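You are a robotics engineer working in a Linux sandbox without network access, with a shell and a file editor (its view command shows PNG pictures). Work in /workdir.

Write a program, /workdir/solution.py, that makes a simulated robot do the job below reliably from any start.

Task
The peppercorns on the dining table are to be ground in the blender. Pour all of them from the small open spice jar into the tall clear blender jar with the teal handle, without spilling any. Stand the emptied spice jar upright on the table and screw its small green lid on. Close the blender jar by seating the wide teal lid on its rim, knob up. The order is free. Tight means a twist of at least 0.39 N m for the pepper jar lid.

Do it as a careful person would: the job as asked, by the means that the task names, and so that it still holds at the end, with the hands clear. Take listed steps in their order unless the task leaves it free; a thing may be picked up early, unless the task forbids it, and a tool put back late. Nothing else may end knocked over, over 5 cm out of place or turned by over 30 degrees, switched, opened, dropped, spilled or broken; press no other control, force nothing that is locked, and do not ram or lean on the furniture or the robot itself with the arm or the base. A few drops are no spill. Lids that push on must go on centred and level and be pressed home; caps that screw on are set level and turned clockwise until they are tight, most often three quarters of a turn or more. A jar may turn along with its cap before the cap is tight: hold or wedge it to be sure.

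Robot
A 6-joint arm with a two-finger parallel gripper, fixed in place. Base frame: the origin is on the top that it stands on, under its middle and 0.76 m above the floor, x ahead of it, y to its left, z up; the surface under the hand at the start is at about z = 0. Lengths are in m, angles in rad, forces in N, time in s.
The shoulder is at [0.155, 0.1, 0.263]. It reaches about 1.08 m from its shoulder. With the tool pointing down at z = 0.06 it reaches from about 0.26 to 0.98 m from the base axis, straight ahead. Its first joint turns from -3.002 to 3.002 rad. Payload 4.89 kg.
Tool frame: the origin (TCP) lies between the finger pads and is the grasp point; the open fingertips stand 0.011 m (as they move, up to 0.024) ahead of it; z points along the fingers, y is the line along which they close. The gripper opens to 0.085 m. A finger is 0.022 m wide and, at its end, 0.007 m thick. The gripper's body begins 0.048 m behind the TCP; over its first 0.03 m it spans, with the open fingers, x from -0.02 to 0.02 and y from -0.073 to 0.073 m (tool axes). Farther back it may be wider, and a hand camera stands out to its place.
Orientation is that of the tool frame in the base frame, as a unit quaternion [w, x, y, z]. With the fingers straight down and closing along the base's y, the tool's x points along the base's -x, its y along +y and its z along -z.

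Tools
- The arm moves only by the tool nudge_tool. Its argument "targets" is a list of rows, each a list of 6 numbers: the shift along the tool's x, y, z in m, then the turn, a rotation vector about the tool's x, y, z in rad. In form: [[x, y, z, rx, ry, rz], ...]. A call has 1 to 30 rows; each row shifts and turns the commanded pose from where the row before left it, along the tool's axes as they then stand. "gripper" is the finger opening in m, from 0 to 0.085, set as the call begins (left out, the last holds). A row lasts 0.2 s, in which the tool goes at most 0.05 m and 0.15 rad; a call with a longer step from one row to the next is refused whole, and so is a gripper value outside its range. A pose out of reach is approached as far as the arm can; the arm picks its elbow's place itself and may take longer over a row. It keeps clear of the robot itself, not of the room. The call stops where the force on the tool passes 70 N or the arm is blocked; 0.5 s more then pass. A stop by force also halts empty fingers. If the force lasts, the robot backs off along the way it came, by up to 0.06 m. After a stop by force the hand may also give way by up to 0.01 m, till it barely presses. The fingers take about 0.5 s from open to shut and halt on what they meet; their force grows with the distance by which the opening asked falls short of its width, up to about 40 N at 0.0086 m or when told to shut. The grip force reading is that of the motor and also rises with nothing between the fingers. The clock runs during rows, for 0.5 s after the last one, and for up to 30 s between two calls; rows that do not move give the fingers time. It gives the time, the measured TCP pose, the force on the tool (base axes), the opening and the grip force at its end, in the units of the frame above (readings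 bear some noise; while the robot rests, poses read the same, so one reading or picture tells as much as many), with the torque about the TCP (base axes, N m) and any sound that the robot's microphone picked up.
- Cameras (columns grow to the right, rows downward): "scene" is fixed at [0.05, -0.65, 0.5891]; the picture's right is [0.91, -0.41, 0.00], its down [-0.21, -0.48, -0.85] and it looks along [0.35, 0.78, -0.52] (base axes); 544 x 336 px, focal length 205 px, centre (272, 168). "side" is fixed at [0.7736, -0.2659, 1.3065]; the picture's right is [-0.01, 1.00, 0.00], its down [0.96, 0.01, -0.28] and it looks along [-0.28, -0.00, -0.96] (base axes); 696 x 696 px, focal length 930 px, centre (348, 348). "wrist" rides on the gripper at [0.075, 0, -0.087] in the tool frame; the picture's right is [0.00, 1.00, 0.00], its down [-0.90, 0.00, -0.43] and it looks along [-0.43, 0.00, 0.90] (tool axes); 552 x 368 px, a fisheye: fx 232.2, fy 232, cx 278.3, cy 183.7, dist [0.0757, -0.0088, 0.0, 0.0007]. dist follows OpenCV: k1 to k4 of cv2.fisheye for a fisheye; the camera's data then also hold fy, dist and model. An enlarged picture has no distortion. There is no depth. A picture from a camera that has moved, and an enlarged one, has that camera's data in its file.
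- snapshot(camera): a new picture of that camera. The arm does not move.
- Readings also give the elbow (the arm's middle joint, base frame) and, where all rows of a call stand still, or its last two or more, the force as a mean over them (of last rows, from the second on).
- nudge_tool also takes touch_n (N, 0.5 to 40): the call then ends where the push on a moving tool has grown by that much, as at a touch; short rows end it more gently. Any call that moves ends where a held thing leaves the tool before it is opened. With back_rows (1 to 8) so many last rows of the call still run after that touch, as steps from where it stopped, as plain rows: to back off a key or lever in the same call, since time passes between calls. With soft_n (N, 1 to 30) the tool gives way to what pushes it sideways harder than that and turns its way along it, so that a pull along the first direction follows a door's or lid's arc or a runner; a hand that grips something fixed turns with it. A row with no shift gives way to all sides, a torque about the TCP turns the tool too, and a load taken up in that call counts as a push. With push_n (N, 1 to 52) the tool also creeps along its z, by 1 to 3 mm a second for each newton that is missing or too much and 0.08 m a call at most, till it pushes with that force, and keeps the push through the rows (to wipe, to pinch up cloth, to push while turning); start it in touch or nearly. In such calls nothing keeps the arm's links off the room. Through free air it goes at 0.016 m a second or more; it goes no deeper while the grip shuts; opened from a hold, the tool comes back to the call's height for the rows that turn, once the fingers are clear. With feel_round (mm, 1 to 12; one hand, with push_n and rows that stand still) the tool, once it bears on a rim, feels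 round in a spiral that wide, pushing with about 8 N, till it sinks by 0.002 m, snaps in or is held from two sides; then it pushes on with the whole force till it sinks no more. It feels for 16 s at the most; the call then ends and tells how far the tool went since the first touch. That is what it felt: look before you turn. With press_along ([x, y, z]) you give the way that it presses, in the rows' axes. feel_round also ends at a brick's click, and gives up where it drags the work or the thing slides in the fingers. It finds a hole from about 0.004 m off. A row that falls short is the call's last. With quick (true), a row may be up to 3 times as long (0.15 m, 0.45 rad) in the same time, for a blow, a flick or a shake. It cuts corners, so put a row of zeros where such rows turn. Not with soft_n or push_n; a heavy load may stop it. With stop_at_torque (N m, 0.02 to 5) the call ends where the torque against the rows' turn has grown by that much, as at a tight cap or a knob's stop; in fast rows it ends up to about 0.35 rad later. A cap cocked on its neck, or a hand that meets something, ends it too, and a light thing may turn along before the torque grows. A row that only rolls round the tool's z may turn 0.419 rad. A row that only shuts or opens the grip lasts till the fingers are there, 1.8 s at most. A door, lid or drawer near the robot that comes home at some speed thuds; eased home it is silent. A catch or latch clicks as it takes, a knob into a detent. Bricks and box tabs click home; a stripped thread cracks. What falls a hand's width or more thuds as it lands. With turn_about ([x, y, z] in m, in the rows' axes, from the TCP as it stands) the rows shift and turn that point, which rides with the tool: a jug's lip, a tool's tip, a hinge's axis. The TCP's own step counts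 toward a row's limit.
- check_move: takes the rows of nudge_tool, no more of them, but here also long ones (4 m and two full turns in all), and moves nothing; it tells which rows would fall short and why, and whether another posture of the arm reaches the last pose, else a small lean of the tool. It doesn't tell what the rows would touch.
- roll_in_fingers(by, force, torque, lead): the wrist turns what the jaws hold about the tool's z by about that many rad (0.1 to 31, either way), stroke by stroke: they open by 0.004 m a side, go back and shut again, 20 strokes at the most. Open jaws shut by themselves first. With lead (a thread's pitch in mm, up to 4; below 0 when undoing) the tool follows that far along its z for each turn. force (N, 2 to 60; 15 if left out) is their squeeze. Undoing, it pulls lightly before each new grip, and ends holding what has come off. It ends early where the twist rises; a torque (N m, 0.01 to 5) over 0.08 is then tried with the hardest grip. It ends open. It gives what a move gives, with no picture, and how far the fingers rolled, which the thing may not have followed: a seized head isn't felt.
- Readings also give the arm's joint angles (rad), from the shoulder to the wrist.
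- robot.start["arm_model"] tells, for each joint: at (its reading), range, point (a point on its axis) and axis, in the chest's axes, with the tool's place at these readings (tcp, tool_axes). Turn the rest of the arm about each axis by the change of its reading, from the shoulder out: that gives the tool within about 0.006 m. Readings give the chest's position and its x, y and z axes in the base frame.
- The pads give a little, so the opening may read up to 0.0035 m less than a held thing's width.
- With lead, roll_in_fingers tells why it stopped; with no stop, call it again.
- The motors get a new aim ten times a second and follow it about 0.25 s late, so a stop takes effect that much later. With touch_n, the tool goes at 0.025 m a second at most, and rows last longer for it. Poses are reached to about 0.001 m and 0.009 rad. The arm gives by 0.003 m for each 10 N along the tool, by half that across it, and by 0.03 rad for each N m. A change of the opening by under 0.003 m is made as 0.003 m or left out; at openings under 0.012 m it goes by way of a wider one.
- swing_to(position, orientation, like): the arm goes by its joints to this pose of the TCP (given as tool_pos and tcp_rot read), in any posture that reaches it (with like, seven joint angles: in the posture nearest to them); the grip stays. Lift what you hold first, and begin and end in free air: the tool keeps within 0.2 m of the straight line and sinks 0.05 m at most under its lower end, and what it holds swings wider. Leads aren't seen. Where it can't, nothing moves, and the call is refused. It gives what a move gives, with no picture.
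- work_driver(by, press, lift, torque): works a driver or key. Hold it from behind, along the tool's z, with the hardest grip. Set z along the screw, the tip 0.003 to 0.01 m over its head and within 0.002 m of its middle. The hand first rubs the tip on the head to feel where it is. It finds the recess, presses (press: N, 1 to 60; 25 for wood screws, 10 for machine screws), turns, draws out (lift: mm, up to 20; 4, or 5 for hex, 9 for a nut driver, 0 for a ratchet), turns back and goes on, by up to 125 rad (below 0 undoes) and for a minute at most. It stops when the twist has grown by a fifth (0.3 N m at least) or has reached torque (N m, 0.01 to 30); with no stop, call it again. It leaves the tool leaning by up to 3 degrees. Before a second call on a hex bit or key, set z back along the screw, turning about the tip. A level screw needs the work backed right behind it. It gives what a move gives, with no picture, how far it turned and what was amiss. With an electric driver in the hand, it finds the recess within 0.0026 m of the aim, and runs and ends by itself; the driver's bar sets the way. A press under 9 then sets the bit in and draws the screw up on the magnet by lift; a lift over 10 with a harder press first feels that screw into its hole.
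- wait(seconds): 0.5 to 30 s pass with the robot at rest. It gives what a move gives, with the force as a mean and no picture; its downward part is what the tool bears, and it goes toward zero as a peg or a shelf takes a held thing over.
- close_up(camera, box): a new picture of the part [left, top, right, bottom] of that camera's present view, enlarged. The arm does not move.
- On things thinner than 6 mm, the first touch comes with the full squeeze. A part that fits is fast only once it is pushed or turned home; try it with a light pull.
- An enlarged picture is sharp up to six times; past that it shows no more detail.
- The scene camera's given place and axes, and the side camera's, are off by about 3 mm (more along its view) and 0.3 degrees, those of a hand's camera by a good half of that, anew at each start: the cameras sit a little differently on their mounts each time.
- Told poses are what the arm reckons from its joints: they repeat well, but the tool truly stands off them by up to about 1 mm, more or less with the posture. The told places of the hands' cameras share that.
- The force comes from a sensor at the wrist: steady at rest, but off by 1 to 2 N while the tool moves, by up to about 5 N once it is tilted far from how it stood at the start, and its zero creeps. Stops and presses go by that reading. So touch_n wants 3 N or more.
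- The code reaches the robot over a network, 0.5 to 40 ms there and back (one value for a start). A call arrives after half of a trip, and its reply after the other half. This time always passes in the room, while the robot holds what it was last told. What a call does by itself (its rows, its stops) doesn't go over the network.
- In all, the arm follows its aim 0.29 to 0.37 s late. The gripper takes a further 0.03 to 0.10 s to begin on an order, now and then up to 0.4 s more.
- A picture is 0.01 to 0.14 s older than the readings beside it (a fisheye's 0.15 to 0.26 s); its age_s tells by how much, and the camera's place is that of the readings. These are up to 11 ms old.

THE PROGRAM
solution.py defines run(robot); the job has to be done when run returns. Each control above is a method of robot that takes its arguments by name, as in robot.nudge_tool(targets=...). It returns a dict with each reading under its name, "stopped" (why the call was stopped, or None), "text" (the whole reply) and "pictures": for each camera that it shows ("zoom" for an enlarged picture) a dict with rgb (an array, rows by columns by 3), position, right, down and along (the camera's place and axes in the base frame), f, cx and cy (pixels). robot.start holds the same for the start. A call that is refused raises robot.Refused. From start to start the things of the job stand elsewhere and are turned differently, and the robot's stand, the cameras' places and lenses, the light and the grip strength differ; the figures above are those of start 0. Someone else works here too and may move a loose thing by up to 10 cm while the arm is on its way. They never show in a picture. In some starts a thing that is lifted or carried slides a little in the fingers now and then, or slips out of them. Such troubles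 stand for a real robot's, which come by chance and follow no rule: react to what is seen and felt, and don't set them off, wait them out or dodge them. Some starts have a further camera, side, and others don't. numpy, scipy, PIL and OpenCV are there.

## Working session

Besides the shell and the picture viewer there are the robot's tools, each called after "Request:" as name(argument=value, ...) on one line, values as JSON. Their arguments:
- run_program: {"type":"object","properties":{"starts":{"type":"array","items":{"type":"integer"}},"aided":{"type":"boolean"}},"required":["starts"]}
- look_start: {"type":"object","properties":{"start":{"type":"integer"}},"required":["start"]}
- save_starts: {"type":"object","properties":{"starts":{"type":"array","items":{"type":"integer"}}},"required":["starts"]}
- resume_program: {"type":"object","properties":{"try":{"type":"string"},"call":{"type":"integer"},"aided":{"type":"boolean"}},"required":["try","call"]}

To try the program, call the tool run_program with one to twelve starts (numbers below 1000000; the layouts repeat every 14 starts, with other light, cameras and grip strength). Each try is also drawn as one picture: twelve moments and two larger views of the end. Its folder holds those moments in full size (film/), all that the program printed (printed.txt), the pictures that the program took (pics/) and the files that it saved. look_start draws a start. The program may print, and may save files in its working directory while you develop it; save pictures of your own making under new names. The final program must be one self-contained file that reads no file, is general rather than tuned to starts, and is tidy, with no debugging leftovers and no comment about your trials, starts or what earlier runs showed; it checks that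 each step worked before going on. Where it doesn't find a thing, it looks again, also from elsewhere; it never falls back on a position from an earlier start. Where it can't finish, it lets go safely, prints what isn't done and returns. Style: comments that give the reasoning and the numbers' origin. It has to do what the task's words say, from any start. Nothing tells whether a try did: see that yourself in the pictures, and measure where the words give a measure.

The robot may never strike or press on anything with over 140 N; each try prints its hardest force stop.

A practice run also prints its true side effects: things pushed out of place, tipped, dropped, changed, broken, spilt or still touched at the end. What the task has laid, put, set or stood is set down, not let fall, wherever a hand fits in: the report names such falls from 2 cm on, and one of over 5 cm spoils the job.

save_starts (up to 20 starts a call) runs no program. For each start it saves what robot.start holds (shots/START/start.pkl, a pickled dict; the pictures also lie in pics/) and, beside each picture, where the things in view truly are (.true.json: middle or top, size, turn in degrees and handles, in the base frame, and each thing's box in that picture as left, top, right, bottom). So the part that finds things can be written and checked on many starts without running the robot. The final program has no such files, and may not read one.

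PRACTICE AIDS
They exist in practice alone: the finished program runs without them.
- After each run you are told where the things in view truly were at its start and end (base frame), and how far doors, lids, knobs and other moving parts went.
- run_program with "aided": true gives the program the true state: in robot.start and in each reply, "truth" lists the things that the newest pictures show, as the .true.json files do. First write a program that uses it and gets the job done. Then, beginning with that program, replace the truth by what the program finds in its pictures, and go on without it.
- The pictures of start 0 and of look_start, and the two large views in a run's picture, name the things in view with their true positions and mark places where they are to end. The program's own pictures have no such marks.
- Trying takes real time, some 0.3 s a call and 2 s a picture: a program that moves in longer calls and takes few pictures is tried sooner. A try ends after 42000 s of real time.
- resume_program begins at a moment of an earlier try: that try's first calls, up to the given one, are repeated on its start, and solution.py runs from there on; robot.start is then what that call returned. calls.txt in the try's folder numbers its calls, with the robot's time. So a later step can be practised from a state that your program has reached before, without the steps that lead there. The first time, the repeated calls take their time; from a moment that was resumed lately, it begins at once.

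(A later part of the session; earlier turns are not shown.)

```bash
cd /workdir && cat src/f_hand.py
```

```text
# ---------------------------------------------------------------- moving, taking and setting down

AZIMUTHS = np.arange(24) * np.pi / 12
LID_DIPS = np.radians([90, 72, 55, 42])  # near the robot, only a leaning tool keeps the shoulder off the blender
HOVER = 0.08  # a grasp begins this far back, with the fingertips clear of every one of the things

# Poses (x, y, z, azimuth) from which the wrist camera overlooks the arm's half of the table.
LOOKOUTS = [(0.38, -0.22, 0.48, 2.3), (0.5, -0.42, 0.4, 2.3), (0.5, 0.1, 0.42, -2.6), (0.62, -0.2, 0.4, 3.1)]

Option = namedtuple("Option", "path choice penalty")


def ideal_hold(shape, dip):
    """How a thing sits in the fingers when it has been taken as GRASPS says; a finger is 22 mm wide."""
    floor, ahead, _, width = GRASPS[shape]
    height = floor + 0.011 * abs(np.cos(dip)) + (fingertips(width) - ahead) * np.sin(dip)
    return Held(shape, [0, 0, ahead] - height * axis_in_tool(dip), dip)


def holding(held, foot, azimuth):
    """The tool's pose when the held thing stands upright with its foot there."""
    R = pointing(azimuth, held.dip)
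    return Pose(foot - R @ held.foot, R)


class Hand:
    """Moves the tool clear of everything on the table, and takes, carries and sets down things."""

    def __init__(self, robot):
        self.arm = Arm(robot)
        self.table = Table(self.arm)
        self.places = self.table.places
        self.kinematics = Kinematics(robot.start)
        self.held = None

    # ---- finding a way

    def gaps(self, path, but=(), opening=None, held=None):
        balls = hand_balls(opening or self.arm.opening, held or self.held)
        return smallest_gaps(self.kinematics, path, balls, self.table.columns(but))

    def travel(self, goal):
        """Takes the shortest path that has as much room as its ends. Returns False if no path has enough."""
        here = self.gaps(line(self.arm.pose))
        needed = np.clip(here - 0.001, -0.5, ENOUGH)
        wanted = np.minimum(np.minimum(here, self.gaps(line(goal))), AMPLE) - 0.002
        best, best_margin = None, -np.inf
        for path in routes(self.arm.pose, goal):
            room = self.gaps(path)
            if np.all(room > needed) and min(room - wanted) > best_margin:
                best, best_margin = path, min(room - wanted)
                if best_margin >= 0:
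                    break
        if best is not None:
            self.arm.follow(best, speed=0.15 if self.held else 0.22)  # gently, so that the peppercorns stay at rest
        return best is not None

    def start_on(self, options, purpose, but=(), opening=None):
        """Goes to the start of the option that has most room for the least travel, and returns its choice."""
        q = self.kinematics.joints(self.arm.pose)
        ranked = []
        for option in options:
            room = self.gaps(option.path, but, opening)
            if room.min() > ENOUGH:
                travel = np.nansum(np.abs(self.kinematics.joints(pose_at(option.path, 0)) - q))
                ranked.append((0.1 * travel + option.penalty - 3 * np.minimum(room / AMPLE, 1).sum(), option))
        for _, option in sorted(ranked, key=lambda entry: entry[0]):
            if self.travel(pose_at(option.path, 0)):
                return option.choice
        raise NoRoom(f"there is no room to {purpose}")

    # ---- looking

    def lookouts(self):
        """Goes from lookout to lookout; each turn of a loop over this finds the hand at another."""
        for x, y, z, azimuth in LOOKOUTS:
            if self.travel(Pose(np.array([x, y, z]), pointing(azimuth, self.held.dip if self.held else DOWN))):
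                yield

    def survey(self, shapes, needed):
        """Locates the things from here, and from elsewhere as long as a needed one is missing."""
        for _ in itertools.chain([None], self.lookouts()):
            shapes = self.table.survey(shapes)
            if not set(shapes) & set(needed):
                return
        raise Trouble("no camera shows the " + " or the ".join(shape.name for shape in shapes))

    def has_moved(self, shape):
        """Looks for a thing again; whether it has moved too far for what was planned round it."""
        before, here = self.places[shape], self.arm.pose
        if self.table.locate(shape):
            return apart(before, self.places[shape]) > ASTRAY
        self.survey([shape], [shape])
        return apart(before, self.places[shape]) > ASTRAY or not self.travel(here)

    def reach(self, shape, options, purpose, but=(), opening=None):
        """Like start_on, for options that depend on where a thing is: they are made anew if it has moved."""
        for _ in range(5):
            choice = self.start_on(options(), purpose, but, opening)
            if not self.has_moved(shape):
                return choice
        raise Trouble(f"the {shape.name} does not stay in one place")

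    def look_at(self, shape, aside):
        """A close picture from above, with the TCP `aside` behind the thing; the camera is 75 mm ahead of it."""
        def options():
            over = self.places[shape] + (shape.height + 0.075) * UP
            return [Option(line(Pose(over - aside * heading(azimuth), pointing(azimuth))), None, 0) for azimuth in AZIMUTHS]

        self.reach(shape, options, f"look at the {shape.name}")
        return self.arm.close_up("wrist", outline_points(shape, self.places[shape]), 0.01)

    def inspect_load(self):
        """Measures how the thing sits in the fingers, where it can slide, or swing about their line."""
        self.arm.settle()
        (shape, foot, dip), pose = self.held, self.arm.pose
        if not self.grips(shape):
            raise Trouble(f"the {shape.name} is not in the fingers")
        foot, R = pose.p + pose.R @ foot, pose.R @ pointing(0, dip).T
        picture = self.arm.close_up("wrist", outline_points(shape, foot, R), 0.018)
        fit = picture and fit_outline(picture, shape, foot, R, tilts=[pose.R[:, 1]])
        if not fit or fit.share < FITS:
            raise Trouble(f"the {shape.name} does not sit in the fingers as it was taken")
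        axis = fit.R[:, 2] @ pose.R
        foot = fit.point - self.table.height_error * UP
        self.held = Held(shape, (foot - pose.p) @ pose.R, np.arctan2(-axis[2], axis[0]))

    # ---- handling

    def grips(self, shape):
        return abs(self.arm.opening - GRASPS[shape].width) < 0.006  # the pads give by up to 3.5 mm

    def close_on(self, held):
        self.arm.grip(0.0)
        if not self.grips(held.shape):
            raise Trouble(f"the fingers closed to {self.arm.opening:.3f} m on the {held.shape.name}")
        self.held = held

    def grasp_pose(self, shape, azimuth, dip):
        return holding(ideal_hold(shape, dip), self.places[shape], azimuth)

    def grasp_option(self, shape, azimuth, dip, penalty=0.0, onward=()):
        grasp = self.grasp_pose(shape, azimuth, dip)
        return Option(line(drawn_back(grasp, HOVER), grasp, *onward), (azimuth, dip), penalty)

    def close_in(self, shape, goal):
        """Moves the open fingers round a thing, with a look half way and at the pose that `goal()` gives.

        Returns whether the thing is between them; if it is not, they are drawn back.
        """
        start = self.arm.pose
        for back, slack in ((0.045, ASTRAY), (0.0, 0.005)):  # the fingers clear it by 8 mm a side
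            touched = self.arm.go(drawn_back(goal(), back), speed=0.025, touch_n=6)
            foot = self.table.measure(shape, self.places[shape])
            if touched or foot is None or apart(foot, self.places[shape]) > slack:
                self.arm.go(start, speed=0.08)
                return False
            self.places[shape] = foot
        return True

    def take(self, shape, options):
        """Grips a thing where it stands, by one of the grasp options. Returns the azimuth and the thing's place."""
        self.arm.grip(GRASPS[shape].opening)
        but = [shape, JAR] if self.table.is_on_vessel(shape) else [shape]
        for _ in range(3):
            azimuth, dip = self.reach(shape, options, f"take the {shape.name}", but)
            if self.close_in(shape, lambda: self.grasp_pose(shape, azimuth, dip)):
                self.close_on(ideal_hold(shape, dip))
                return azimuth, self.places.pop(shape)
        raise Trouble(f"the fingers do not get round the {shape.name}")

    def pick_up(self, shape, choices):
        """Takes a thing by one of the choices (azimuth, dip, penalty), and lifts it just clear."""
        self.take(shape, lambda: [self.grasp_option(shape, *choice) for choice in choices])

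        # A thing that lies by the edge of the robot's plate is also drawn away from it.
        lifted = moved(self.arm.pose, 0.02 * UP)
        ends = [lifted] + [moved(lifted, far * heading(azimuth)) for far in (0.04, 0.08) for azimuth in AZIMUTHS[::2]]
        end = max(ends, key=lambda end: min(*self.gaps(line(moved(end, 0.01 * UP), moved(end, 0.1 * UP))), 0.015))
        self.arm.go(lifted, moved(end, 0.01 * UP), speed=0.08)
        self.inspect_load()

    def drag(self, lid, towards):
        """Draws a lid some 7 cm along the table, with the shut fingertips pressed on its leading side."""
        def options():
            place = self.places[lid]
            for rank, spot in enumerate(self.table.free_spots(lid, place + 0.07 * unit(towards - place))):
                shift = spot - place
                touch = place + (lid.radius - 0.025) * unit(shift) + CAP.height * UP  # both discs are this high
                for dip, azimuth in itertools.product(LID_DIPS, AZIMUTHS):
                    if heading(azimuth) @ shift < 0:  # leaning away from the knob
                        R = pointing(azimuth, dip)
                        down = Pose(touch - R @ [-0.011 * np.cos(dip), 0, fingertips(0)], R)
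                        yield Option(line(moved(down, 0.04 * UP), down, moved(down, shift)), shift, rank)

        self.arm.grip(0.0)
        shift = self.reach(lid, options, f"draw the {lid.name} into the open", but=[lid])
        if not self.arm.lower(0.06):
            raise Trouble(f"the fingertips do not meet the {lid.name}")
        self.arm.lift(-0.002)  # 8 N by the arm's give; the pads hold better than the table
        self.arm.go(moved(self.arm.pose, shift), speed=0.04)
        self.arm.lift(0.04)

    def let_go(self, foot):
        """Leaves the held thing with its foot there, and draws the fingers back the way they came."""
        shape, self.held = self.held.shape, None
        self.places[shape] = foot
        self.arm.grip(GRASPS[shape].opening)
        self.arm.go(drawn_back(self.arm.pose, HOVER), speed=0.1)

    def set_down(self, near):
        """Stands the held thing on bare table, as close to `near` as there is room."""
        shape = self.held.shape

        def way(spot, azimuth):
            down = holding(self.held, spot, azimuth)
            return line(moved(down, 0.04 * UP), down, drawn_back(down, HOVER))

        options = [Option(way(spot, azimuth), (spot, azimuth), 0.7 * rank)
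                   for rank, spot in enumerate(self.table.free_spots(shape, near)) for azimuth in AZIMUTHS]
        spot, azimuth = self.start_on(options, f"set down the {shape.name}", opening=GRASPS[shape].opening)
        with contextlib.suppress(Trouble):  # however it sits in the fingers, the touch will tell when it is down
            self.inspect_load()
        self.arm.go(holding(self.held, spot + 0.02 * UP, azimuth), speed=0.08)
        if not self.arm.lower(0.04):
            raise Trouble(f"the {shape.name} does not meet the table")
        self.let_go(spot)
```

```bash
cd /workdir && cat src/g_job.py
```

```text
# ---------------------------------------------------------------- the job

# The jar is taken from the side, which leaves its mouth free; a 30 degree dip keeps the wrist above
# the crockery. Rolled by 2.95 rad while the dip is taken out, its mouth points 148 degrees from up.
JAR_DIP, FULL_ROLL = np.radians(30), 2.95
POUR_HEIGHT = 0.3  # of the TCP: the lip stays 6 to 8 cm over the rim, and the camera clears it when it swings under
DRY = 13  # of the pour's 45 poses, this one tilts the jar by 45 degrees: a last look, before anything runs out

FLIP_DIPS = np.radians([35, 125])  # a quarter turn apart, with wrist and camera clear of the table at both
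OVER_RIM = 0.02  # a lid is carried over its vessel this high, in case it has slid down in the fingers

STROKE = 3.0  # rad: half of the last joint's range, so that half of all azimuths can serve
PALM = 0.047  # this far behind the TCP, the green lid comes to bear between the open hand's knuckles
PUSH = 59  # N: enough to hold the jar against the twist, and short of the arm's stop at 70 N
TWIST = 0.46  # N m: the 0.39 that is asked for, and a margin for the sensor's noise


class Job:
    def __init__(self, robot):
        self.hand = Hand(robot)
        self.arm, self.table, self.places = self.hand.arm, self.hand.table, self.hand.places
        self.things = [LID, CAP, JAR, BLENDER]  # the plainest first: a place that is taken is no candidate
        self.home = None  # where the spice jar was first seen
        self.poured = False

    @property
    def in_the_open(self):
        """A place for a lid: beyond the spice jar, where the arm has room on all sides."""
        return 1.3 * self.home

    def set_down(self):
        self.hand.set_down(self.home if self.hand.held.shape == JAR else self.in_the_open)

    # ---- the peppercorns

    def pouring(self, azimuth, side):
        """The path that tips the jar over with the lowest point of its lip above the blender's middle."""
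        held = self.hand.held
        axis = axis_in_tool(held.dip)
        rolls = np.linspace(0.01, FULL_ROLL, 45)
        R = np.array([pointing(azimuth, held.dip * max(1 - roll / 2.6, 0)) @ turn([0, 0, side * roll]) for roll in rolls])
        axes = R @ axis
        tipping = unit(axes * [1, 1, 0])
        lip = R @ (held.foot + JAR.height * axis) + NECK_RADIUS * axes[:, 2:] * tipping
        # The stream arcs on by about 35 mm before it lands, so the lip stays half of that short.
        p = self.places[BLENDER] - 0.017 * tipping - lip
        p[:, 2] = POUR_HEIGHT
        return Pose(p, R)

    def pour(self):
        def options():
            return [Option(self.pouring(azimuth, side), (azimuth, side), 0) for azimuth in AZIMUTHS for side in (1, -1)]

        choice = self.hand.reach(BLENDER, options, "pour")
        self.hand.inspect_load()
        path = self.pouring(*choice)
        self.arm.go(pose_at(path, 0), speed=0.08)
        self.arm.follow(pose_at(path, np.s_[:DRY + 1]))
        if self.table.is_seen_elsewhere(BLENDER):
            self.arm.follow(pose_at(path, np.s_[DRY::-1]))
            raise Trouble("the blender jar is no longer under the spice jar")
        self.arm.follow(pose_at(path, np.s_[DRY:]), spin=0.35)  # slowly, for a thin stream
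        self.arm.wait(1.5)
        self.poured = True
        self.arm.follow(pose_at(path, np.s_[::-1]))

    def jar_is_empty(self):
        return not shows_peppercorns(self.hand.look_at(JAR, 0.075), self.places[JAR])

    def empty_jar(self):
        if self.poured and self.jar_is_empty():
            return
        if self.home is None:
            self.home = self.places[JAR]
        self.hand.pick_up(JAR, [(azimuth, JAR_DIP, 0) for azimuth in AZIMUTHS])
        self.pour()
        self.set_down()
        if not self.jar_is_empty():
            raise Trouble("peppercorns are left in the spice jar")

    # ---- either lid

    def pick_up_lid(self, lid, dips, ways):
        """Takes a lid in a hold that one of the ways onto its vessel suits, best without turning it."""
        choices = []
        for rank, dip in enumerate(dips):
            held = ideal_hold(lid, dip)
            suited = {way.choice for way in ways(held)
                      if self.hand.gaps(way.path, [lid, JAR], GRASPS[lid].width, held).min() > 2 * ENOUGH}
            if suited:
                choices += [(azimuth, dip, 0.8 * rank + (azimuth not in suited)) for azimuth in AZIMUTHS]
        if not choices:
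            raise Trouble(f"the {lid.name} has no way onto the {SEATS[lid].vessel.name}")
        self.hand.pick_up(lid, choices)

    @contextlib.contextmanager
    def making_room(self, lid):
        """If the lid lies where it cannot be taken as needed, moves it into the open for the next attempt."""
        try:
            yield
        except NoRoom:
            if not self.table.is_on_vessel(lid):
                self.hand.drag(lid, self.in_the_open)
            raise

    def seat(self, ways):
        """Lowers the held lid onto its vessel until it sinks past the rim. Returns the place of its foot.

        Lid and vessel are both measured by the wrist camera, so most of the error of its mount drops
        out. For what is left, a lid that lands on the rim is tried a little aside.
        """
        hand, arm, lid = self.hand, self.arm, self.hand.held.shape
        vessel, depth, play = SEATS[lid]
        for _ in range(3):
            azimuth = hand.start_on(ways(hand.held), f"put on the {lid.name}", but=[JAR])
            if self.table.is_seen_elsewhere(vessel):
                continue
            rim = at_height(self.places[vessel], vessel.height)
            for aside in (np.zeros(3), *circle(play, 0, 4)):
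                hand.inspect_load()
                arm.go(holding(hand.held, rim + aside + OVER_RIM * UP, azimuth), speed=0.15)
                touched = arm.lower(OVER_RIM + 2 * depth)
                foot = arm.pose.p + arm.pose.R @ hand.held.foot
                if touched and abs(rim[2] - foot[2] - depth) < depth / 2:
                    return foot
                arm.lift(rim[2] + OVER_RIM - foot[2])
                if not touched:
                    break
        raise Trouble(f"the {lid.name} does not go onto the {vessel.name}")

    # ---- the green lid

    def turn_cap_over(self):
        """Two quarter turns about the line of the fingers, with the lid standing on its edge in between."""
        hand, arm = self.hand, self.arm
        low, high = FLIP_DIPS
        first, second = ideal_hold(CAP, low), ideal_hold(CAP, high)

        def poses(spot, azimuth):
            def pose(held, dip, height):  # of the lid's middle
                R = pointing(azimuth, dip)
                return Pose(at_height(spot, height) - R @ (held.foot + CAP.height / 2 * axis_in_tool(held.dip)), R)

            on_edge = CAP.radius + 0.006
            return (pose(first, low, on_edge), pose(first, high, on_edge), pose(second, low, CAP.radius),
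                    pose(second, low, on_edge), pose(second, high, on_edge), pose(second, high, CAP.height))

        azimuth, spot = hand.take(CAP, lambda: [hand.grasp_option(CAP, azimuth, low, 0, poses(self.places[CAP], azimuth))
                                                for azimuth in AZIMUTHS])
        way = poses(spot, azimuth)
        arm.go(*way[:2], speed=0.05)
        arm.lower(0.015)
        hand.held = None
        arm.grip(0.085)
        arm.go(way[2], speed=0.05)
        hand.close_on(second)
        arm.go(*way[3:], speed=0.05)
        arm.lower(0.015)
        hand.let_go(spot)

    def cap_is_upside_down(self):
        return shows_underside(self.hand.look_at(CAP, 0), self.places[CAP])

    def cap_ways(self, held):
        """Ways onto the jar and through the first stroke. They begin with the camera right over the jar."""
        rim = at_height(self.places[JAR], JAR.height)
        return [Option(line(holding(held, rim + OVER_RIM * UP - 0.07 * heading(azimuth), azimuth),
                            *[holding(held, rim, azimuth - angle) for angle in (0, STROKE / 2, STROKE)]), azimuth, 0)
                for azimuth in AZIMUTHS]

    def note_jar_closed(self):
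        self.things = [LID, CLOSED_JAR, BLENDER]
        self.places[CLOSED_JAR] = self.places.pop(JAR)
        self.places.pop(CAP, None)
        self.hand.held = None

    def put_cap_on(self):
        """Seats the lid and starts it on its thread; a push of 18 N keeps the light jar from turning along."""
        hand, arm = self.hand, self.arm
        with self.making_room(CAP):
            if self.cap_is_upside_down():
                if self.table.is_on_vessel(CAP):
                    self.pick_up_lid(CAP, [DOWN], self.cap_ways)
                    raise Trouble("the green lid lay upside down on the jar")
                self.turn_cap_over()
                if self.cap_is_upside_down():
                    raise Trouble("the green lid is still upside down")
            if self.table.is_on_vessel(CAP) and self.places[CAP][2] < JAR.height - 0.7 * SEATS[CAP].depth:
                return self.note_jar_closed()  # it has dropped onto the neck by itself
            self.pick_up_lid(CAP, [DOWN], self.cap_ways)
        self.seat(self.cap_ways)
        _, foot, dip = hand.held
        self.note_jar_closed()
        arm.nudge(np.zeros((4, 6)), push_n=18)
        arm.nudge([[0, 0, 0, *(-STROKE / 30 * axis_in_tool(dip))]] * 30, push_n=18, stop_at_torque=0.15, turn_about=foot.tolist())
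        arm.grip(0.085)
        arm.lift(0.06)

    def unwedge(self, wide):
        """A lid that was pressed between the knuckles holds them over `wide` open, and would come up with them.

        With the hand just clear of its push, shutting them a little drives the lid out.
        """
        for _ in range(4):
            with contextlib.suppress(Trouble):  # the robot may take the lid's coming free for a slip
                self.arm.nudge(np.zeros((5, 6)), push_n=2)
                self.arm.lift(0.005)
            self.arm.grip(0.074)
            self.arm.grip(0.085)
            if self.arm.opening < wide + 0.0005:
                return
        raise Trouble("the green lid sticks between the knuckles")

    def tighten(self):
        """Turns the lid with the palm of the open hand pressed on it, until the twist is reached.

        The one hand has to hold the jar as well, and does so by pressing it on the table, whose friction
        holds about 0.01 N m for each N. The fingers would fold or slide under that push; the knuckles do not.
        """
        hand, arm = self.hand, self.arm

        def over(azimuth, height):
            return Pose(at_height(self.places[CLOSED_JAR], CLOSED_JAR.height - PALM + height), pointing(azimuth))

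        def options():
            return [Option(line(over(azimuth, 0.11), *[over(azimuth - stroke * part, 0) for part in (0, 0.5, 1)]),
                           (azimuth, stroke), STROKE - stroke) for azimuth in AZIMUTHS for stroke in (STROKE, 2, 1)]

        arm.grip(0.085)
        wide = arm.opening
        for _ in range(6):
            azimuth, stroke = hand.reach(CLOSED_JAR, options, "tighten the green lid", but=[CLOSED_JAR])
            if not hand.close_in(CLOSED_JAR, lambda: over(azimuth, 0.04)):
                continue
            tight = False
            if arm.lower(0.05) and arm.pose.p[2] < over(azimuth, 0.007).p[2]:  # a loose lid stands up to 3 mm higher
                unloaded = arm.twist
                arm.press(PUSH)
                tight = arm.nudge([[0, 0, 0, 0, 0, 0.1]] * round(stroke / 0.1), stop_at_torque=TWIST + unloaded - arm.twist)
                self.unwedge(wide)
            arm.lift(over(azimuth, 0.11).p[2] - arm.pose.p[2])
            if tight:
                return
        raise Trouble("the green lid does not come tight")

    def close_jar(self):
        if CAP in self.things:
            self.put_cap_on()
        self.tighten()
        if not self.table.confirm(CLOSED_JAR, self.places[CLOSED_JAR]):
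            raise Trouble("the closed spice jar is not standing where it was")

    # ---- the teal lid

    def lid_ways(self, held):
        """Ways onto the blender. They go straight there: on a long way the knob could slide out of the fingers."""
        foot = at_height(self.places[BLENDER], BLENDER.height + OVER_RIM)
        return [Option(line(holding(held, foot, azimuth)), azimuth, 0) for azimuth in AZIMUTHS]

    def close_blender(self):
        hand, arm = self.hand, self.arm
        if not self.table.is_on_vessel(LID):
            hand.look_at(BLENDER, 0.075)  # now, since the lid will hide it
        with self.making_room(LID):
            self.pick_up_lid(LID, LID_DIPS, self.lid_ways)
        foot = self.seat(self.lid_ways)
        arm.lift(-0.004)  # presses it home with 15 N
        hand.let_go(foot)
        foot = self.table.measure(LID, foot)
        if foot is None or abs(foot[2] - (BLENDER.height - SEATS[LID].depth)) > SEATS[LID].depth / 2:
            raise Trouble("the teal lid does not lie in the rim")

    # ---- mishaps

    def free_hand(self):
        """Sets down what the hand still holds, opens it and takes it to a lookout."""
        hand, arm = self.hand, self.arm
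        if hand.held and arm.opening < GRASPS[hand.held.shape].width - 0.01:
            hand.held = None
        if hand.held:
            arm.lift(0.02)
            self.set_down()
        arm.grip(0.085)
        arm.lift(0.03)
        next(hand.lookouts(), None)

    def do(self, what, step, needed):
        """Runs a step until it works, with a free hand and a new survey after each mishap."""
        mishaps = Trouble, self.arm.robot.Refused
        for attempt in range(8):
            try:
                if attempt:
                    self.free_hand()
                if attempt or any(shape in needed and shape not in self.places for shape in self.things):
                    self.hand.survey(self.things, needed)
                return step()
            except mishaps as mishap:
                print(f"Mishap: {mishap}.")
        print(f"Not done: {what}.")
        with contextlib.suppress(*mishaps):
            self.free_hand()


def run(robot):
    job = Job(robot)
    job.do("emptying the spice jar into the blender", job.empty_jar, [JAR, BLENDER])
    if not job.poured:
        print("Not done: closing the two jars, which has to wait for the pouring.")
        return
    job.do("screwing the spice jar shut", job.close_jar, [CAP, JAR, CLOSED_JAR])
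    job.do("closing the blender jar", job.close_blender, [LID, BLENDER])
    with contextlib.suppress(Trouble, robot.Refused):
        job.free_hand()
```

```bash
cd /workdir && cat src/b_vision.py src/c_arm.py
```

```text
# ---------------------------------------------------------------- pictures

class Picture:
    """A picture with its camera: a pinhole, or OpenCV's fisheye for the wrist's full view."""

    def __init__(self, data):
        self.rgb = np.asarray(data["rgb"], np.float32)
        self.position = np.asarray(data["position"], float)
        self.axes = np.array([data["right"], data["down"], data["along"]], float)
        self.focal = np.array([data["f"], data.get("fy", data["f"])], float)
        self.middle = np.array([data["cx"], data["cy"]], float)
        self.dist = np.asarray(data["dist"], float) if data.get("model") == "fisheye" else None
        self.size = np.array(self.rgb.shape[1::-1])

    def project(self, points):
        """Pixel coordinates, measured from the picture's corner."""
        d = (points - self.position) @ self.axes.T
        if self.dist is None:
            return self.middle + self.focal * d[..., :2] / np.maximum(d[..., 2:], 1e-3)
        off = np.maximum(np.linalg.norm(d[..., :2], axis=-1, keepdims=True), 1e-9)
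        angle = np.arctan2(off, d[..., 2:])
        bent = angle * (1 + sum(k * angle ** (2 * i + 2) for i, k in enumerate(self.dist)))
        return self.middle + self.focal * bent * d[..., :2] / off

    def shows(self, pixels, margin=1):
        return np.all((pixels >= margin) & (pixels <= self.size - margin), -1)

    @staticmethod
    def sample(image, pixels):
        return ndimage.map_coordinates(image, [pixels[..., 1] - 0.5, pixels[..., 0] - 0.5], order=1, mode="nearest")

    def tint(self, colour):
        """How green, teal or brown each pixel is: 0 on grey, and 0.15 or more on the colour.

        Ratios of the channels leave out the shading; the 30 added keeps the black fingers grey.
        """
        r, g, b = cv2.split(cv2.GaussianBlur(self.rgb, (0, 0), 0.7))
        if colour == "green":
            return (g - np.maximum(b, (r + b) / 2)) / (g + (r + b) / 2 + 30) * 1.5
        if colour == "teal":
            return np.minimum((g - r) / (g + r + 30), 1.5 * (b - r) / (b + r + 30))
        return (r - g) / (r + g + 30)


def circle(radius, z, count=90):
    angle = np.arange(count) * 2 * np.pi / count
    return np.column_stack([radius * np.cos(angle), radius * np.sin(angle), np.full(count, z)])


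CELL = 0.003  # about one pixel of a camera that shows the whole table


def table_grid(z=0.0):
    """A grid over the part of the table that the arm can work on."""
    x, y = np.meshgrid(np.arange(-0.1, 0.9, CELL), np.arange(-0.8, 0.5, CELL), indexing="ij")
    return np.stack([x, y, np.full_like(x, z)], -1)


def plan_view(picture, image, z=0.0):
    """An image of the picture's size, laid out on the grid at height z; NaN where it shows nothing."""
    pixels = picture.project(table_grid(z))
    return np.where(picture.shows(pixels), picture.sample(image, pixels), np.nan).astype(np.float32)


def round_about(plan, radius):
    """For each point of the grid, the values at 24 points on a circle round it."""
    return np.array([np.roll(plan, -np.rint(step / CELL).astype(int), (0, 1)) for step in circle(radius, 0, 24)[:, :2]])


def likeness(picture, shape):
    """For each point of the grid: the part of the shape's outline, stood there, where its colour ends."""
    tint = np.maximum(picture.tint(shape.colour), -0.05)  # grey against wood is not to count
    score = 0.0
    for radius, z in shape.outline:
        plan = plan_view(picture, tint, z)
        outside = round_about(plan, radius + 0.007)
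        if shape.hollow:  # the ring is thinner than a pixel, so it shows only a third of its colour
            step = (round_about(plan, radius) - np.maximum(outside, round_about(plan, radius - 0.01))) / 0.08
        else:
            step = (round_about(plan, radius - 0.005) - outside) / 0.2
        score = np.fmax(score, np.minimum(step, 1))
    return score.mean(0)


def likely_places(pictures, shape):
    """The places on the table where the pictures, taken together, look like the shape; the best first."""
    score = sum(ndimage.maximum_filter(likeness(picture, shape) ** 2, 3) for picture in pictures)
    score = ndimage.gaussian_filter(score, 1)
    peaks = (score == ndimage.maximum_filter(score, 21)) & (score > 0.1)
    return table_grid()[peaks][np.argsort(-score[peaks])]


Fit = namedtuple("Fit", "point R share")


def edges_near(picture, tint, pixels, normals, span):
    """How far outside each pixel, within `span`, the colour ends; and whether it does."""
    offsets = np.arange(-span - 3, span + 3.1, 0.5)
    values = picture.sample(tint, pixels[:, None] + offsets[:, None] * normals[:, None])
    fall = -ndimage.gaussian_filter1d(values, 2, axis=1, order=1, mode="nearest")
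    steepest = 6 + np.argmax(fall[:, 6:-6] * (1 - 0.7 * (offsets[6:-6] / span) ** 2), axis=1)
    window = steepest[:, None] + np.arange(-6, 7)
    weight = np.maximum(np.take_along_axis(fall, window, 1), 0)
    distance = (weight ** 2 * offsets[window]).sum(1) / np.maximum((weight ** 2).sum(1), 1e-12)
    return distance, (weight.sum(1) > 0.08) & picture.shows(pixels, 3)


def fit_outline(picture, shape, point, R=np.eye(3), shifts=np.eye(3), tilts=()):
    """Fits the outline of a round thing's coloured part to the edges in a picture.

    `point` is the middle of the thing's foot, known to about 15 mm, and R its axes. The fit may move it
    along `shifts` and turn it round `tilts`. Its share is the part of the outline that lies on an edge.
    Fingers and handles add false edges, so it is tried from several sides, each with a short reach.
    """
    tint = picture.tint(shape.colour)
    rings = np.vstack([circle(r, z) for r, z in shape.outline])
    pivot = rings.mean(0)
    model, shifts = rings - pivot, np.array(shifts)
    scale = picture.focal[0] / np.linalg.norm(point + R @ pivot - picture.position)  # pixels a metre
    likely_step = np.array([0.003] * len(shifts) + [0.03] * len(tilts))

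    def refined(centre, R):
        for reach in (0.007, 0.005, 0.003, 0, 0):
            points = centre + model @ R.T
            hull = cv2.convexHull(picture.project(points).astype(np.float32), returnPoints=False)[:, 0]
            points = points[hull]
            pixels = picture.project(points)
            along = picture.project(points + 1e-3 * np.cross(UP, model[hull]) @ R.T) - pixels
            normals = along[:, ::-1] * [1, -1] / np.maximum(np.linalg.norm(along, axis=1, keepdims=True), 1e-9)
            normals *= np.sign(np.sum(normals * (pixels - pixels.mean(0)), axis=1, keepdims=True))
            span = max(reach * scale, 4)
            error, seen = edges_near(picture, tint, pixels, normals, span)
            motions = [*shifts, *(np.cross(axis, points - centre) for axis in tilts)]
            J = np.column_stack([np.sum((picture.project(points + 1e-4 * m) - pixels) * normals, 1) / 1e-4 for m in motions])
            change = np.zeros(len(motions))
            for width in np.geomspace(span, span / 5, 5):  # least squares that heeds outliers less and less
                weighted = J.T * seen / (1 + ((error - J @ change) / width) ** 2) ** 2
                change = np.linalg.solve(weighted @ J + np.diag((width / likely_step) ** 2), weighted @ error)
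            centre = centre + change[:len(shifts)] @ shifts
            if len(tilts):
                R = turn(change[len(shifts):] @ np.array(tilts)) @ R
        share = np.mean(seen & (np.abs(error - J @ change) < max(1.2, 0.0007 * scale)))
        return Fit(centre - R @ pivot, R, float(share))

    starts = np.vstack([np.zeros(3), circle(0.009, 0, 8) @ picture.axes @ shifts.T @ shifts])
    return max((refined(point + R @ pivot + start, R) for start in starts), key=lambda fit: fit.share)


def handle_azimuth(pictures, foot):
    """Which way the blender's handle stands out: where its bow is teal and the air beside it is not."""
    azimuths = np.arange(120) * np.pi / 60
    score = 0.0
    out = np.array([heading(a) for a in azimuths])[:, None]
    bow = foot + HANDLE_BOW[:, :1] * out + HANDLE_BOW[:, 1:] * UP
    for picture in pictures:
        tint = np.clip(picture.tint("teal"), 0, 0.3)
        pixels = picture.project(bow)
        along = np.gradient(pixels, axis=1)
        across = along[..., ::-1] * [1, -1] / np.maximum(np.linalg.norm(along, axis=-1, keepdims=True), 1e-9)
        across *= 0.02 * picture.focal[0] / np.linalg.norm(bow - picture.position, axis=-1, keepdims=True)
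        on, left, right = (picture.sample(tint, pixels + k * across) for k in (0, 1, -1))
        score += np.mean((2 * on - left - right) * picture.shows(pixels), 1)
    return azimuths[np.argmax(score)] if score.max() > 0.25 else None  # a bow in plain view gives 0.3 to 0.6


def brightness(picture, points):
    """On a log scale, where a difference is a contrast whatever the light."""
    return np.log(picture.sample(picture.rgb[..., 1], picture.project(points)) + 10)


def shows_peppercorns(picture, foot):
    """Whether the jar's floor, seen from above, has a spot that is paler than all round it at 3 mm."""
    x, y = np.meshgrid(*[np.arange(-0.04, 0.04, 0.0005)] * 2)
    floor = ndimage.gaussian_filter(brightness(picture, foot + np.stack([x, y, np.full_like(x, 0.007)], -1)), 2)
    around = np.max([np.roll(floor, np.rint(step).astype(int), (0, 1)) for step in circle(6, 0, 8)[:, :2]], 0)
    return (floor - around)[np.hypot(x, y) < 0.03].max() > 0.2  # a corn gives 0.4, shadows and glints 0.05


def shows_underside(picture, foot):
    """Whether the green lid lies open side up: its far edge is then a bright rim over a dark inner wall."""
    ring = circle(1, 0)
    far = ring[ring @ (foot - picture.position) > 0.4 * apart(foot, picture.position)]
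    rim, wall = (np.median(brightness(picture, foot + CAP.height * UP + r * far)) for r in (0.0293, 0.0263))
    return rim - wall > 0.5  # the underside gives over 1, the flat top under 0.2


# ---------------------------------------------------------------- the robot

ROW_TIME = 0.2


class Arm:
    """The robot's controls, in terms of poses in the base frame."""

    def __init__(self, robot):
        self.robot, self.reading = robot, robot.start
        self.first_pose = self.pose
        self.cameras = {name: Picture(data) for name, data in robot.start["pictures"].items()}
        self.settled = True

    @property
    def pose(self):
        w, x, y, z = self.reading["tcp_rot"]
        return Pose(np.array(self.reading["tool_pos"]), Rotation.from_quat([x, y, z, w]).as_matrix())

    @property
    def opening(self):
        return self.reading["gripper_width"]

    @property
    def twist(self):
        """The torque about the upright; turning a lid clockwise makes it positive."""
        return self.reading["ft_torque"][2]

    def nudge(self, rows, **options):
        """Runs rows, 30 to a call. Returns whether the touch or the twist that was asked for came."""
        for first in range(0, len(rows), 30):
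            self.reading = self.robot.nudge_tool(targets=np.asarray(rows[first:first + 30], float).tolist(), **options)
            self.settled = False
            stopped = self.reading["stopped"]
            if stopped and "asked" in stopped:
                return True
            if stopped:
                raise Trouble(f"the arm stopped: {stopped}")
        return False

    def follow(self, path, speed=0.22, spin=0.7, **options):
        """Goes along a path that begins where the tool is, at up to `speed` m/s and `spin` rad/s."""
        turns = Rotation.from_matrix(path.R)
        times = np.maximum(np.linalg.norm(np.diff(path.p, axis=0), axis=1) / speed,
                           (turns[:-1].inv() * turns[1:]).magnitude() / spin)
        times = np.concatenate([[0], np.cumsum(times + 1e-6)])
        at = np.linspace(0, times[-1], int(times[-1] / ROW_TIME) + 2)
        p, R = np.column_stack([np.interp(at, times, axis) for axis in path.p.T]), Slerp(times, turns)(at)
        rows = np.hstack([R[:-1].inv().apply(np.diff(p, axis=0)), (R[:-1].inv() * R[1:]).as_rotvec()])
        touched = self.nudge(rows, **options)
        if not touched and np.linalg.norm(self.pose.p - path.p[-1]) > 0.012:
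            raise Trouble("the arm fell short of its aim")
        return touched

    def go(self, *poses, **options):
        return self.follow(line(self.pose, *poses), **options)

    def lower(self, depth):
        """Goes straight down until a light touch; 4 N is just over what the moving sensor can tell."""
        return self.go(moved(self.pose, -depth * UP), speed=0.01, touch_n=4)

    def press(self, force):
        """Builds up a push of over 52 N, the most that push_n gives, in steps of about 4 N of the arm's give."""
        self.nudge(np.zeros((8, 6)), push_n=52)
        for _ in range(5):
            if self.reading["wrist_force"][2] < force:
                self.nudge([[0, 0, 0.0015, 0, 0, 0], [0] * 6])

    def lift(self, height):
        self.go(moved(self.pose, height * UP), speed=0.08)

    def grip(self, opening):
        self.nudge(np.zeros((3, 6)), gripper=opening)

    def wait(self, seconds=0.5):
        self.reading = self.robot.wait(seconds=seconds)
        self.settled = True

    def settle(self):
        """The arm follows 0.37 s late and the fisheye's picture is 0.26 s old: more than a call's last 0.5 s."""
        if not self.settled:
            self.wait()

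    def snapshot(self, camera):
        self.settle()
        return Picture(self.robot.snapshot(camera=camera)["pictures"][camera])

    def close_up(self, camera, points, margin):
        """An enlarged picture of the points and `margin` m round them; None if they are out of view."""
        self.settle()
        lens = self.cameras[camera]
        if camera == "wrist":  # it rides on the tool, so its first picture serves for any pose
            points = self.first_pose.p + (points - self.pose.p) @ self.pose.R @ self.first_pose.R.T
        pixels = lens.project(points)
        if lens.shows(pixels).mean() < 0.8:
            return None
        middle = (pixels.min(0) + pixels.max(0)) / 2
        half = np.ptp(pixels, axis=0).max() / 2 + margin * lens.focal[0] / np.linalg.norm(points.mean(0) - lens.position)
        box = np.clip([middle - half - 2, middle + half + 2], 0, lens.size).astype(int)
        return Picture(self.robot.close_up(camera=camera, box=box.ravel().tolist())["pictures"]["zoom"])
```

```bash
cd /workdir && cat src/d_room.py src/e_table.py; cat dev/debug.py dev/xr.py; ls dev
```

```text
# ---------------------------------------------------------------- room to move

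Held = namedtuple("Held", "shape foot dip")  # its foot in the tool frame; the tool's dip when it is upright

# The robot's mounting plate (two corners) and the post on it (x, y, radius, top), as the scene camera shows them.
PLATE = np.array([(-0.12, -0.21, 0.07), (0.152, 0.135, 0.1)])
POST = (-0.085, -0.167, 0.035, 2.0)
AMPLE, ENOUGH = 0.025, 0.006  # gaps in m: one that is worth no detour, and one just over the errors of measuring


def axis_in_tool(dip):
    """The upright, in the axes of a tool that points `dip` below level."""
    return np.array([np.cos(dip), 0.0, -np.sin(dip)])


def hand_balls(opening, held):
    """Balls (x, y, z, radius) that cover the hand and its load, in the tool frame.

    The fingers, knuckles and camera are where the robot's description puts them.
    """
    side, tip = opening / 2, fingertips(opening)
    finger = [(0.005, side + 0.004, tip - 0.006, 0.007), (-0.005, side + 0.004, tip - 0.006, 0.007),
              (0, side + 0.006, tip - 0.022, 0.013), (0, side + 0.012, tip - 0.045, 0.017),
              (0, max(side + 0.012, 0.045), -0.063, 0.021), (0, 0.03, -0.09, 0.028)]
    body = [(0, 0, -0.068, 0.022), (0, 0, -0.11, 0.04), (0, 0, -0.15, 0.045), (0, 0, -0.19, 0.045),
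            (0.082, 0, -0.1, 0.03), (0.045, 0, -0.12, 0.025), (-0.048, 0, -0.105, 0.022)]
    balls = [np.array(finger), np.array(finger) * [1, -1, 1, 1], np.array(body)]
    if held:
        upright = pointing(0, held.dip)
        for z in np.arange(0.009, held.shape.height, 0.04):
            rim = held.foot + circle(held.shape.radius - 0.008, z, 20) @ upright
            balls.append(np.column_stack([rim, np.full(len(rim), 0.009)]))
    return np.vstack(balls)


def fingertips(opening):
    """How far the fingertips stand ahead of the TCP; they swing forward as they close."""
    return np.interp(opening, [0.033, 0.045, 0.062, 0.085], [0.023, 0.0217, 0.018, 0.011])


def arm_balls(corners):
    """Centres and radii of balls along the arm, from the shoulder's housing to the wrist."""
    shoulder, upper_end, elbow, fore_end, bend, wrist = corners
    centres = [shoulder + t * (upper_end - shoulder) for t in (0, 0.2, 0.4, 0.6, 0.8, 1)]
    centres += [elbow + t * (fore_end - elbow) for t in (0, 0.2, 0.4, 0.6, 0.8, 1)]
    centres += [bend, (bend + wrist) / 2, wrist]
    return np.stack(centres, -2), np.array([0.087, 0.075] + [0.065] * 5 + [0.05] * 4 + [0.06] * 4)


def smallest_gaps(kinematics, path, balls, columns):
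    """The least gaps along a path: the arm's and the hand's to the table, the robot and columns
    (x, y, radius, top), and the joints' to their ends. All are -1 where the arm cannot follow.
    """
    q = kinematics.joints(path)
    if np.isnan(q).any() or np.abs(np.diff(q, axis=0)).max(initial=0) > 0.5:
        return np.full(3, -1.0)

    def to_surroundings(centres, radii):
        x, y, z = (centres[..., i, None] for i in range(3))
        beside = np.maximum(np.hypot(x - columns[:, 0], y - columns[:, 1]) - columns[:, 2], 0)
        to_columns = np.hypot(beside, np.maximum(z - columns[:, 3], 0)).min(-1) - radii
        to_table = AMPLE + 5 * (centres[..., 2] - radii)  # its height is exact, so any gap at all is ample
        return min(to_columns.min(), to_table.min())

    arm, radii = arm_balls(kinematics.corners(q))
    hand = path.p[:, None] + balls[:, :3] @ np.swapaxes(path.R, 1, 2)
    to_plate = np.linalg.norm(hand - np.clip(hand, *PLATE), axis=-1) - balls[:, 3]
    to_upper_arm = np.linalg.norm(hand[:, :, None] - arm[:, None, :6], axis=-1) - radii[:6] - balls[:, 3:]
    to_ends = np.minimum(q - kinematics.limits[:, 0], kinematics.limits[:, 1] - q).min()
    return np.array([to_surroundings(arm, radii),
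                     min(to_surroundings(hand, balls[:, 3]), to_plate.min(), to_upper_arm.min()),
                     ENOUGH + 0.5 * (to_ends - 0.07)])  # 0.07 rad leaves room to correct an aim by 15 mm


def routes(start, goal):
    """Paths from pose to pose, the short ones first. They keep a load upright if both poses do."""
    half_turn = turn(Rotation.from_matrix(goal.R @ start.R.T).as_rotvec() / 2)
    yield line(start, goal)
    yield line(start, Pose(at_height((start.p + goal.p) / 2, max(start.p[2], goal.p[2])), half_turn @ start.R), goal)
    for bulge, other_way, height in itertools.product((0, 0.15), (0, np.pi), (0, 0.17, 0.28, 0.4)):
        height = max(height, start.p[2], goal.p[2])
        middle = at_height((start.p + goal.p) / 2, 0)
        middle += bulge * unit(middle)  # round the robot's own body
        yield line(start, Pose(at_height(start.p, height), start.R),
                   Pose(at_height(middle, height), turn(other_way * UP) @ half_turn @ start.R),
                   Pose(at_height(goal.p, height), goal.R), goal)


# ---------------------------------------------------------------- what stands where

FITS = 0.45  # the share of a half hidden outline; edges that fit by chance give up to 0.4
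ASTRAY = 0.015  # more than any camera errs by: someone has moved the thing


def outline_points(shape, foot, R=np.eye(3)):
    return foot + np.vstack([circle(r, z, 16) for r, z in shape.outline]) @ R.T


class Table:
    """Where the things were last seen. Its methods look with the cameras and never move the arm."""

    def __init__(self, arm):
        self.arm = arm
        self.cameras = [name for name in ("wrist", "scene", "side") if name in arm.cameras]  # most exact first
        self.places = {}  # the middle of each standing thing's foot
        self.handle = None  # its azimuth, once seen
        self.height_error = 0.0  # how high the wrist camera, from close by, last saw the table
        self.clutter = np.zeros((0, 4))
        self.wood = np.zeros(table_grid().shape[:2], bool)

    def snapshots(self):
        return [self.arm.snapshot(camera) for camera in self.cameras]

    def measure(self, shape, guess, camera="wrist"):
        """The foot of the thing if it stands upright within 15 mm of the guess, else None.

        The outline's size gives its distance, and so a height that tells it from a look-alike.
        """
        picture = self.arm.close_up(camera, outline_points(shape, guess), 0.018)
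        if picture is None:
            return None
        foot, _, share = fit_outline(picture, shape, guess)
        sight = foot - picture.position
        distance = np.linalg.norm(sight)
        if share < FITS or abs(foot[2] - guess[2]) > 0.009 + 0.02 * distance:  # the camera's mount, and 2% of size
            return None
        face = picture.sample(picture.tint("green"), picture.project(foot + circle(0.012, CAP.height)))
        if shape == CAP and np.median(face) < 0.05:  # the jar's ring has the same outline
            return None
        if distance > 0.3:  # from afar, the height that it stands at gives the distance better than its size does
            return at_height(foot + sight * (guess[2] - foot[2]) / sight[2], guess[2])
        if guess[2] == 0:
            self.height_error = foot[2]
        return foot - self.height_error * UP

    def confirm(self, shape, guess):
        """Whether some camera shows the thing near the guess; if so, its place is noted."""
        for camera in self.cameras:
            foot = self.measure(shape, guess, camera)
            if foot is not None:
                # A fixed camera is off by up to 12 mm, so it only tells of greater changes.
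                if camera == "wrist" or shape not in self.places or apart(foot, self.places[shape]) > 0.012:
                    self.places[shape] = foot
                return True
        return False

    def is_on_vessel(self, lid):
        return lid in self.places and self.places[lid][2] > 0

    def locate(self, shape, pictures=None):
        """Whether the thing is in sight: at its last place, anywhere on the table, or on its vessel if a lid."""
        if shape in self.places and self.confirm(shape, self.places[shape]):
            return True
        if any(seat.vessel == shape and self.is_on_vessel(lid) for lid, seat in SEATS.items()):
            return True  # hidden under its lid
        pictures = pictures or self.snapshots()
        others = [foot for other, foot in self.places.items() if other != shape]
        guesses = [guess for guess in likely_places(pictures, shape) if all(apart(guess, foot) > 0.04 for foot in others)][:4]
        if shape in SEATS and SEATS[shape].vessel in self.places:
            vessel, depth, _ = SEATS[shape]
            guesses.append(at_height(self.places[vessel], vessel.height - depth / 2))
        found = any(self.confirm(shape, guess) for guess in guesses)
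        if found and shape == BLENDER:
            self.handle = handle_azimuth(pictures, self.places[shape])
        return found

    def is_seen_elsewhere(self, shape):
        before = self.places[shape]
        return self.locate(shape) and apart(before, self.places[shape]) > ASTRAY

    def survey(self, shapes):
        """Locates the things and maps the rest of the table. Returns those that are not in sight."""
        pictures = self.snapshots()
        missing = [shape for shape in shapes if not self.locate(shape, pictures)]
        if self.handle is None and BLENDER in self.places:
            self.handle = handle_azimuth(pictures, self.places[BLENDER])

        # What one camera cannot see behind a tall thing or for glare, another shows as wood.
        grid = table_grid()
        wood = np.any([plan_view(picture, picture.tint("brown")) > 0.08 for picture in pictures], 0)
        for shape, foot in self.places.items():
            wood |= np.linalg.norm(grid[..., :2] - foot[:2], axis=-1) < shape.radius + 0.015
        islands = ndimage.binary_opening(ndimage.binary_fill_holes(wood | self.wood) & ~wood, iterations=3)
        self.wood = (wood | self.wood) & ~islands
        teal = np.any([plan_view(picture, picture.tint("teal")) > 0.15 for picture in pictures], 0)
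        outlines = cv2.findContours(islands.astype(np.uint8), cv2.RETR_EXTERNAL, cv2.CHAIN_APPROX_NONE)[0]
        clutter = []
        for outline in outlines:
            cells = outline[::4, 0, 1], outline[::4, 0, 0]
            top = 0.09 if teal[cells].mean() > 0.3 else 0.028  # a teal mug; or a plate or a spoon
            clutter += [(x, y, 0.004, top) for x, y, _ in grid[cells]]
        self.clutter = np.array(clutter).reshape(-1, 4)
        return missing

    def columns(self, but=()):
        """Everything on the table, as upright columns (x, y, radius, top)."""
        columns = [POST]
        for shape, foot in self.places.items():
            if shape not in but:
                columns.append((*foot[:2], shape.radius, foot[2] + shape.height))
            if shape == BLENDER and self.handle is None:
                columns.append((*foot[:2], 0.122, 0.18))
            elif shape == BLENDER:
                columns += [(*(foot + out * heading(self.handle))[:2], 0.014, 0.18) for out in (0.085, 0.108)]
        return np.vstack([columns, self.clutter])

    def free_spots(self, shape, near):
        """Bare places for a thing, close to `near` and with room for the hand round them; the best first."""
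        grid = table_grid()
        room = ndimage.distance_transform_edt(self.wood) * CELL
        for other in self.places.keys() - {shape}:
            berth = 0.15 if other == BLENDER else other.radius  # its handle, and the camera's swing at its height
            room = np.minimum(room, np.linalg.norm(grid[..., :2] - self.places[other][:2], axis=-1) - berth)
        room -= shape.radius
        score = np.minimum(room, 0.045) - 0.6 * np.linalg.norm(grid[..., :2] - near[:2], axis=-1)
        score[room < 0.008] = -np.inf
        spots = []
        while len(spots) < 4 and np.isfinite(score.max()):
            spots.append(grid[np.unravel_index(np.argmax(score), score.shape)])
            score[np.linalg.norm(grid - spots[-1], axis=-1) < 0.035] = -np.inf
        return spots


# ======== dev layer
import time, pickle, traceback, os
np.set_printoptions(precision=4, suppress=True, linewidth=220)
_log = []
def note(*a):
    with open('log.txt', 'a') as f: print('NOTE', *[np.round(x, 4) if isinstance(x, (np.ndarray, float)) else x for x in a], file=f)
def _w(*a):
    with open('log.txt', 'a') as f: print(*a, file=f)
class _Robot:
    def __init__(s, robot):
        s._r = robot; s.start = robot.start; s.Refused = robot.Refused; s.n = 0; s.last = robot.start
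    def __getattr__(s, name):
        fn = getattr(s._r, name)
        def call(**kw):
            s.n += 1
            r = fn(**kw)
            k = {a: b for a, b in kw.items() if a != 'targets'}
            if 'targets' in kw: k['n'] = len(kw['targets'])
            if name in ('snapshot', 'close_up'):
                _w(s.n, name, k)
                s.pic = list(r['pictures'].values())[-1] if name == 'close_up' else r['pictures'][kw['camera']]
                if r.get('truth'): _w('   TRUTH', [(t['name'], t.get('centre', t.get('top')), t.get('tilt')) for t in r['truth'] if 'pepper' in t['name'] or 'blender' in t['name']])
            else:
                _w(s.n, 't=%.1f' % r['clock'], name, k, 'p', r['tool_pos'], 'F', r['wrist_force'], 'T', r['ft_torque'], 'w', r['gripper_width'], 'q', np.round(r['joint angles'], 2), r.get('stopped') or '',
                   *[l for l in r['text'].split('\n') if 'reach' in l or 'sound' in l or 'heard' in l or 'short' in l], *[f'{a}={r[a]}' for a in r if a not in _KNOWN])
            s.last = r
            return r
        return call
_KNOWN = {'clock', 'tool_pos', 'tcp_rot', 'wrist_force', 'ft_torque', 'gripper_width', 'grasp_force', 'joint angles', 'mean force', 'stopped', 'text', 'pictures', 'elbow', 'chest position', 'chest axes', 'truth'}
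_fit = fit_outline
def fit_outline(picture, shape, point, *a, **k):
    f = _fit(picture, shape, point, *a, **k)
    _w('   FIT', shape.name, 'guess', point, '->', f.point, 'tilt %.1f' % np.degrees(np.arccos(min(1, f.R[2, 2]))), 'share %.2f' % f.share)
    im = picture.rgb.astype(np.uint8)[:, :, ::-1].copy()
    for r, z in shape.outline:
        for u, v in picture.project(f.point + circle(r, z, 40) @ f.R.T): cv2.circle(im, (int(u), int(v)), 1, (0, 0, 255), -1)
    cv2.imwrite('f%03d.jpg' % _rob.n, im)
    pickle.dump((_rob.pic, tuple(shape), point, a, k), open('f%03d.pkl' % _rob.n, 'wb'))
    return f
_pep = shows_peppercorns
def shows_peppercorns(picture, foot):
    r = _pep(picture, foot); _w('NOTE pepper', r); pickle.dump((_rob.pic, foot), open('pep%03d.pkl' % _rob.n, 'wb')); return r
_und = shows_underside
def shows_underside(picture, foot):
    r = _und(picture, foot); _w('NOTE underside', r); pickle.dump((_rob.pic, foot), open('und%03d.pkl' % _rob.n, 'wb')); return r
_start_on = Hand.start_on
def _so(self, options, purpose, but=(), opening=None):
    options = list(options)
    c = _start_on(self, options, purpose, but, opening)
    _w('NOTE chose', purpose, c, 'gap', max((self.gaps(o.path, but, opening) for o in options if o.choice is c or (purpose[:3] == 'put' and o.choice == c)), key=min) if c is not None else ''); return c
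Hand.start_on = _so
_init = Trouble.__init__
def _ti(self, *a): _w('NOTE TROUBLE', *a); Exception.__init__(self, *a)
Trouble.__init__ = _ti
_run = run
def run(robot):
    global _rob
    _rob = _Robot(robot); t = time.time()
    try: _run(_rob)
    except Exception:
        _w(traceback.format_exc()); print(traceback.format_exc()[-600:])
    _w('NOTE end calls', _rob.n, 'real', int(time.time() - t))

def resumed(robot, layout):
    """a Job for a resumed try"""
    global _rob
    first = pickle.load(open(f'/workdir/shots/{layout}/start.pkl', 'rb'))
    _rob = _Robot(robot)
    r = dict(robot.wait(seconds=0.5))
    r['pictures'] = {}
    for n in ('scene', 'wrist', 'side'):
        try: r['pictures'][n] = robot.snapshot(camera=n)['pictures'][n]
        except Exception: pass
    r['arm_model'] = first['arm_model']; r['chest position'] = first['chest position']
    _rob.start = r
    return Job(_rob)
base.py
cal1.py
cal2.py
chk.py
debug.py
e1.py
e2.py
e3.py
e4.py
e5.py
lg.sh
lib.py
mont.py
plate.py
refit.py
short.sh
slides.py
sub.py
t1.py
t2.py
t3.py
t4.py
test_kin.py
x1.py
x2.py
x3.py
x4.py
x5.py
x6.py
x7.py
xh.py
xr.py
```

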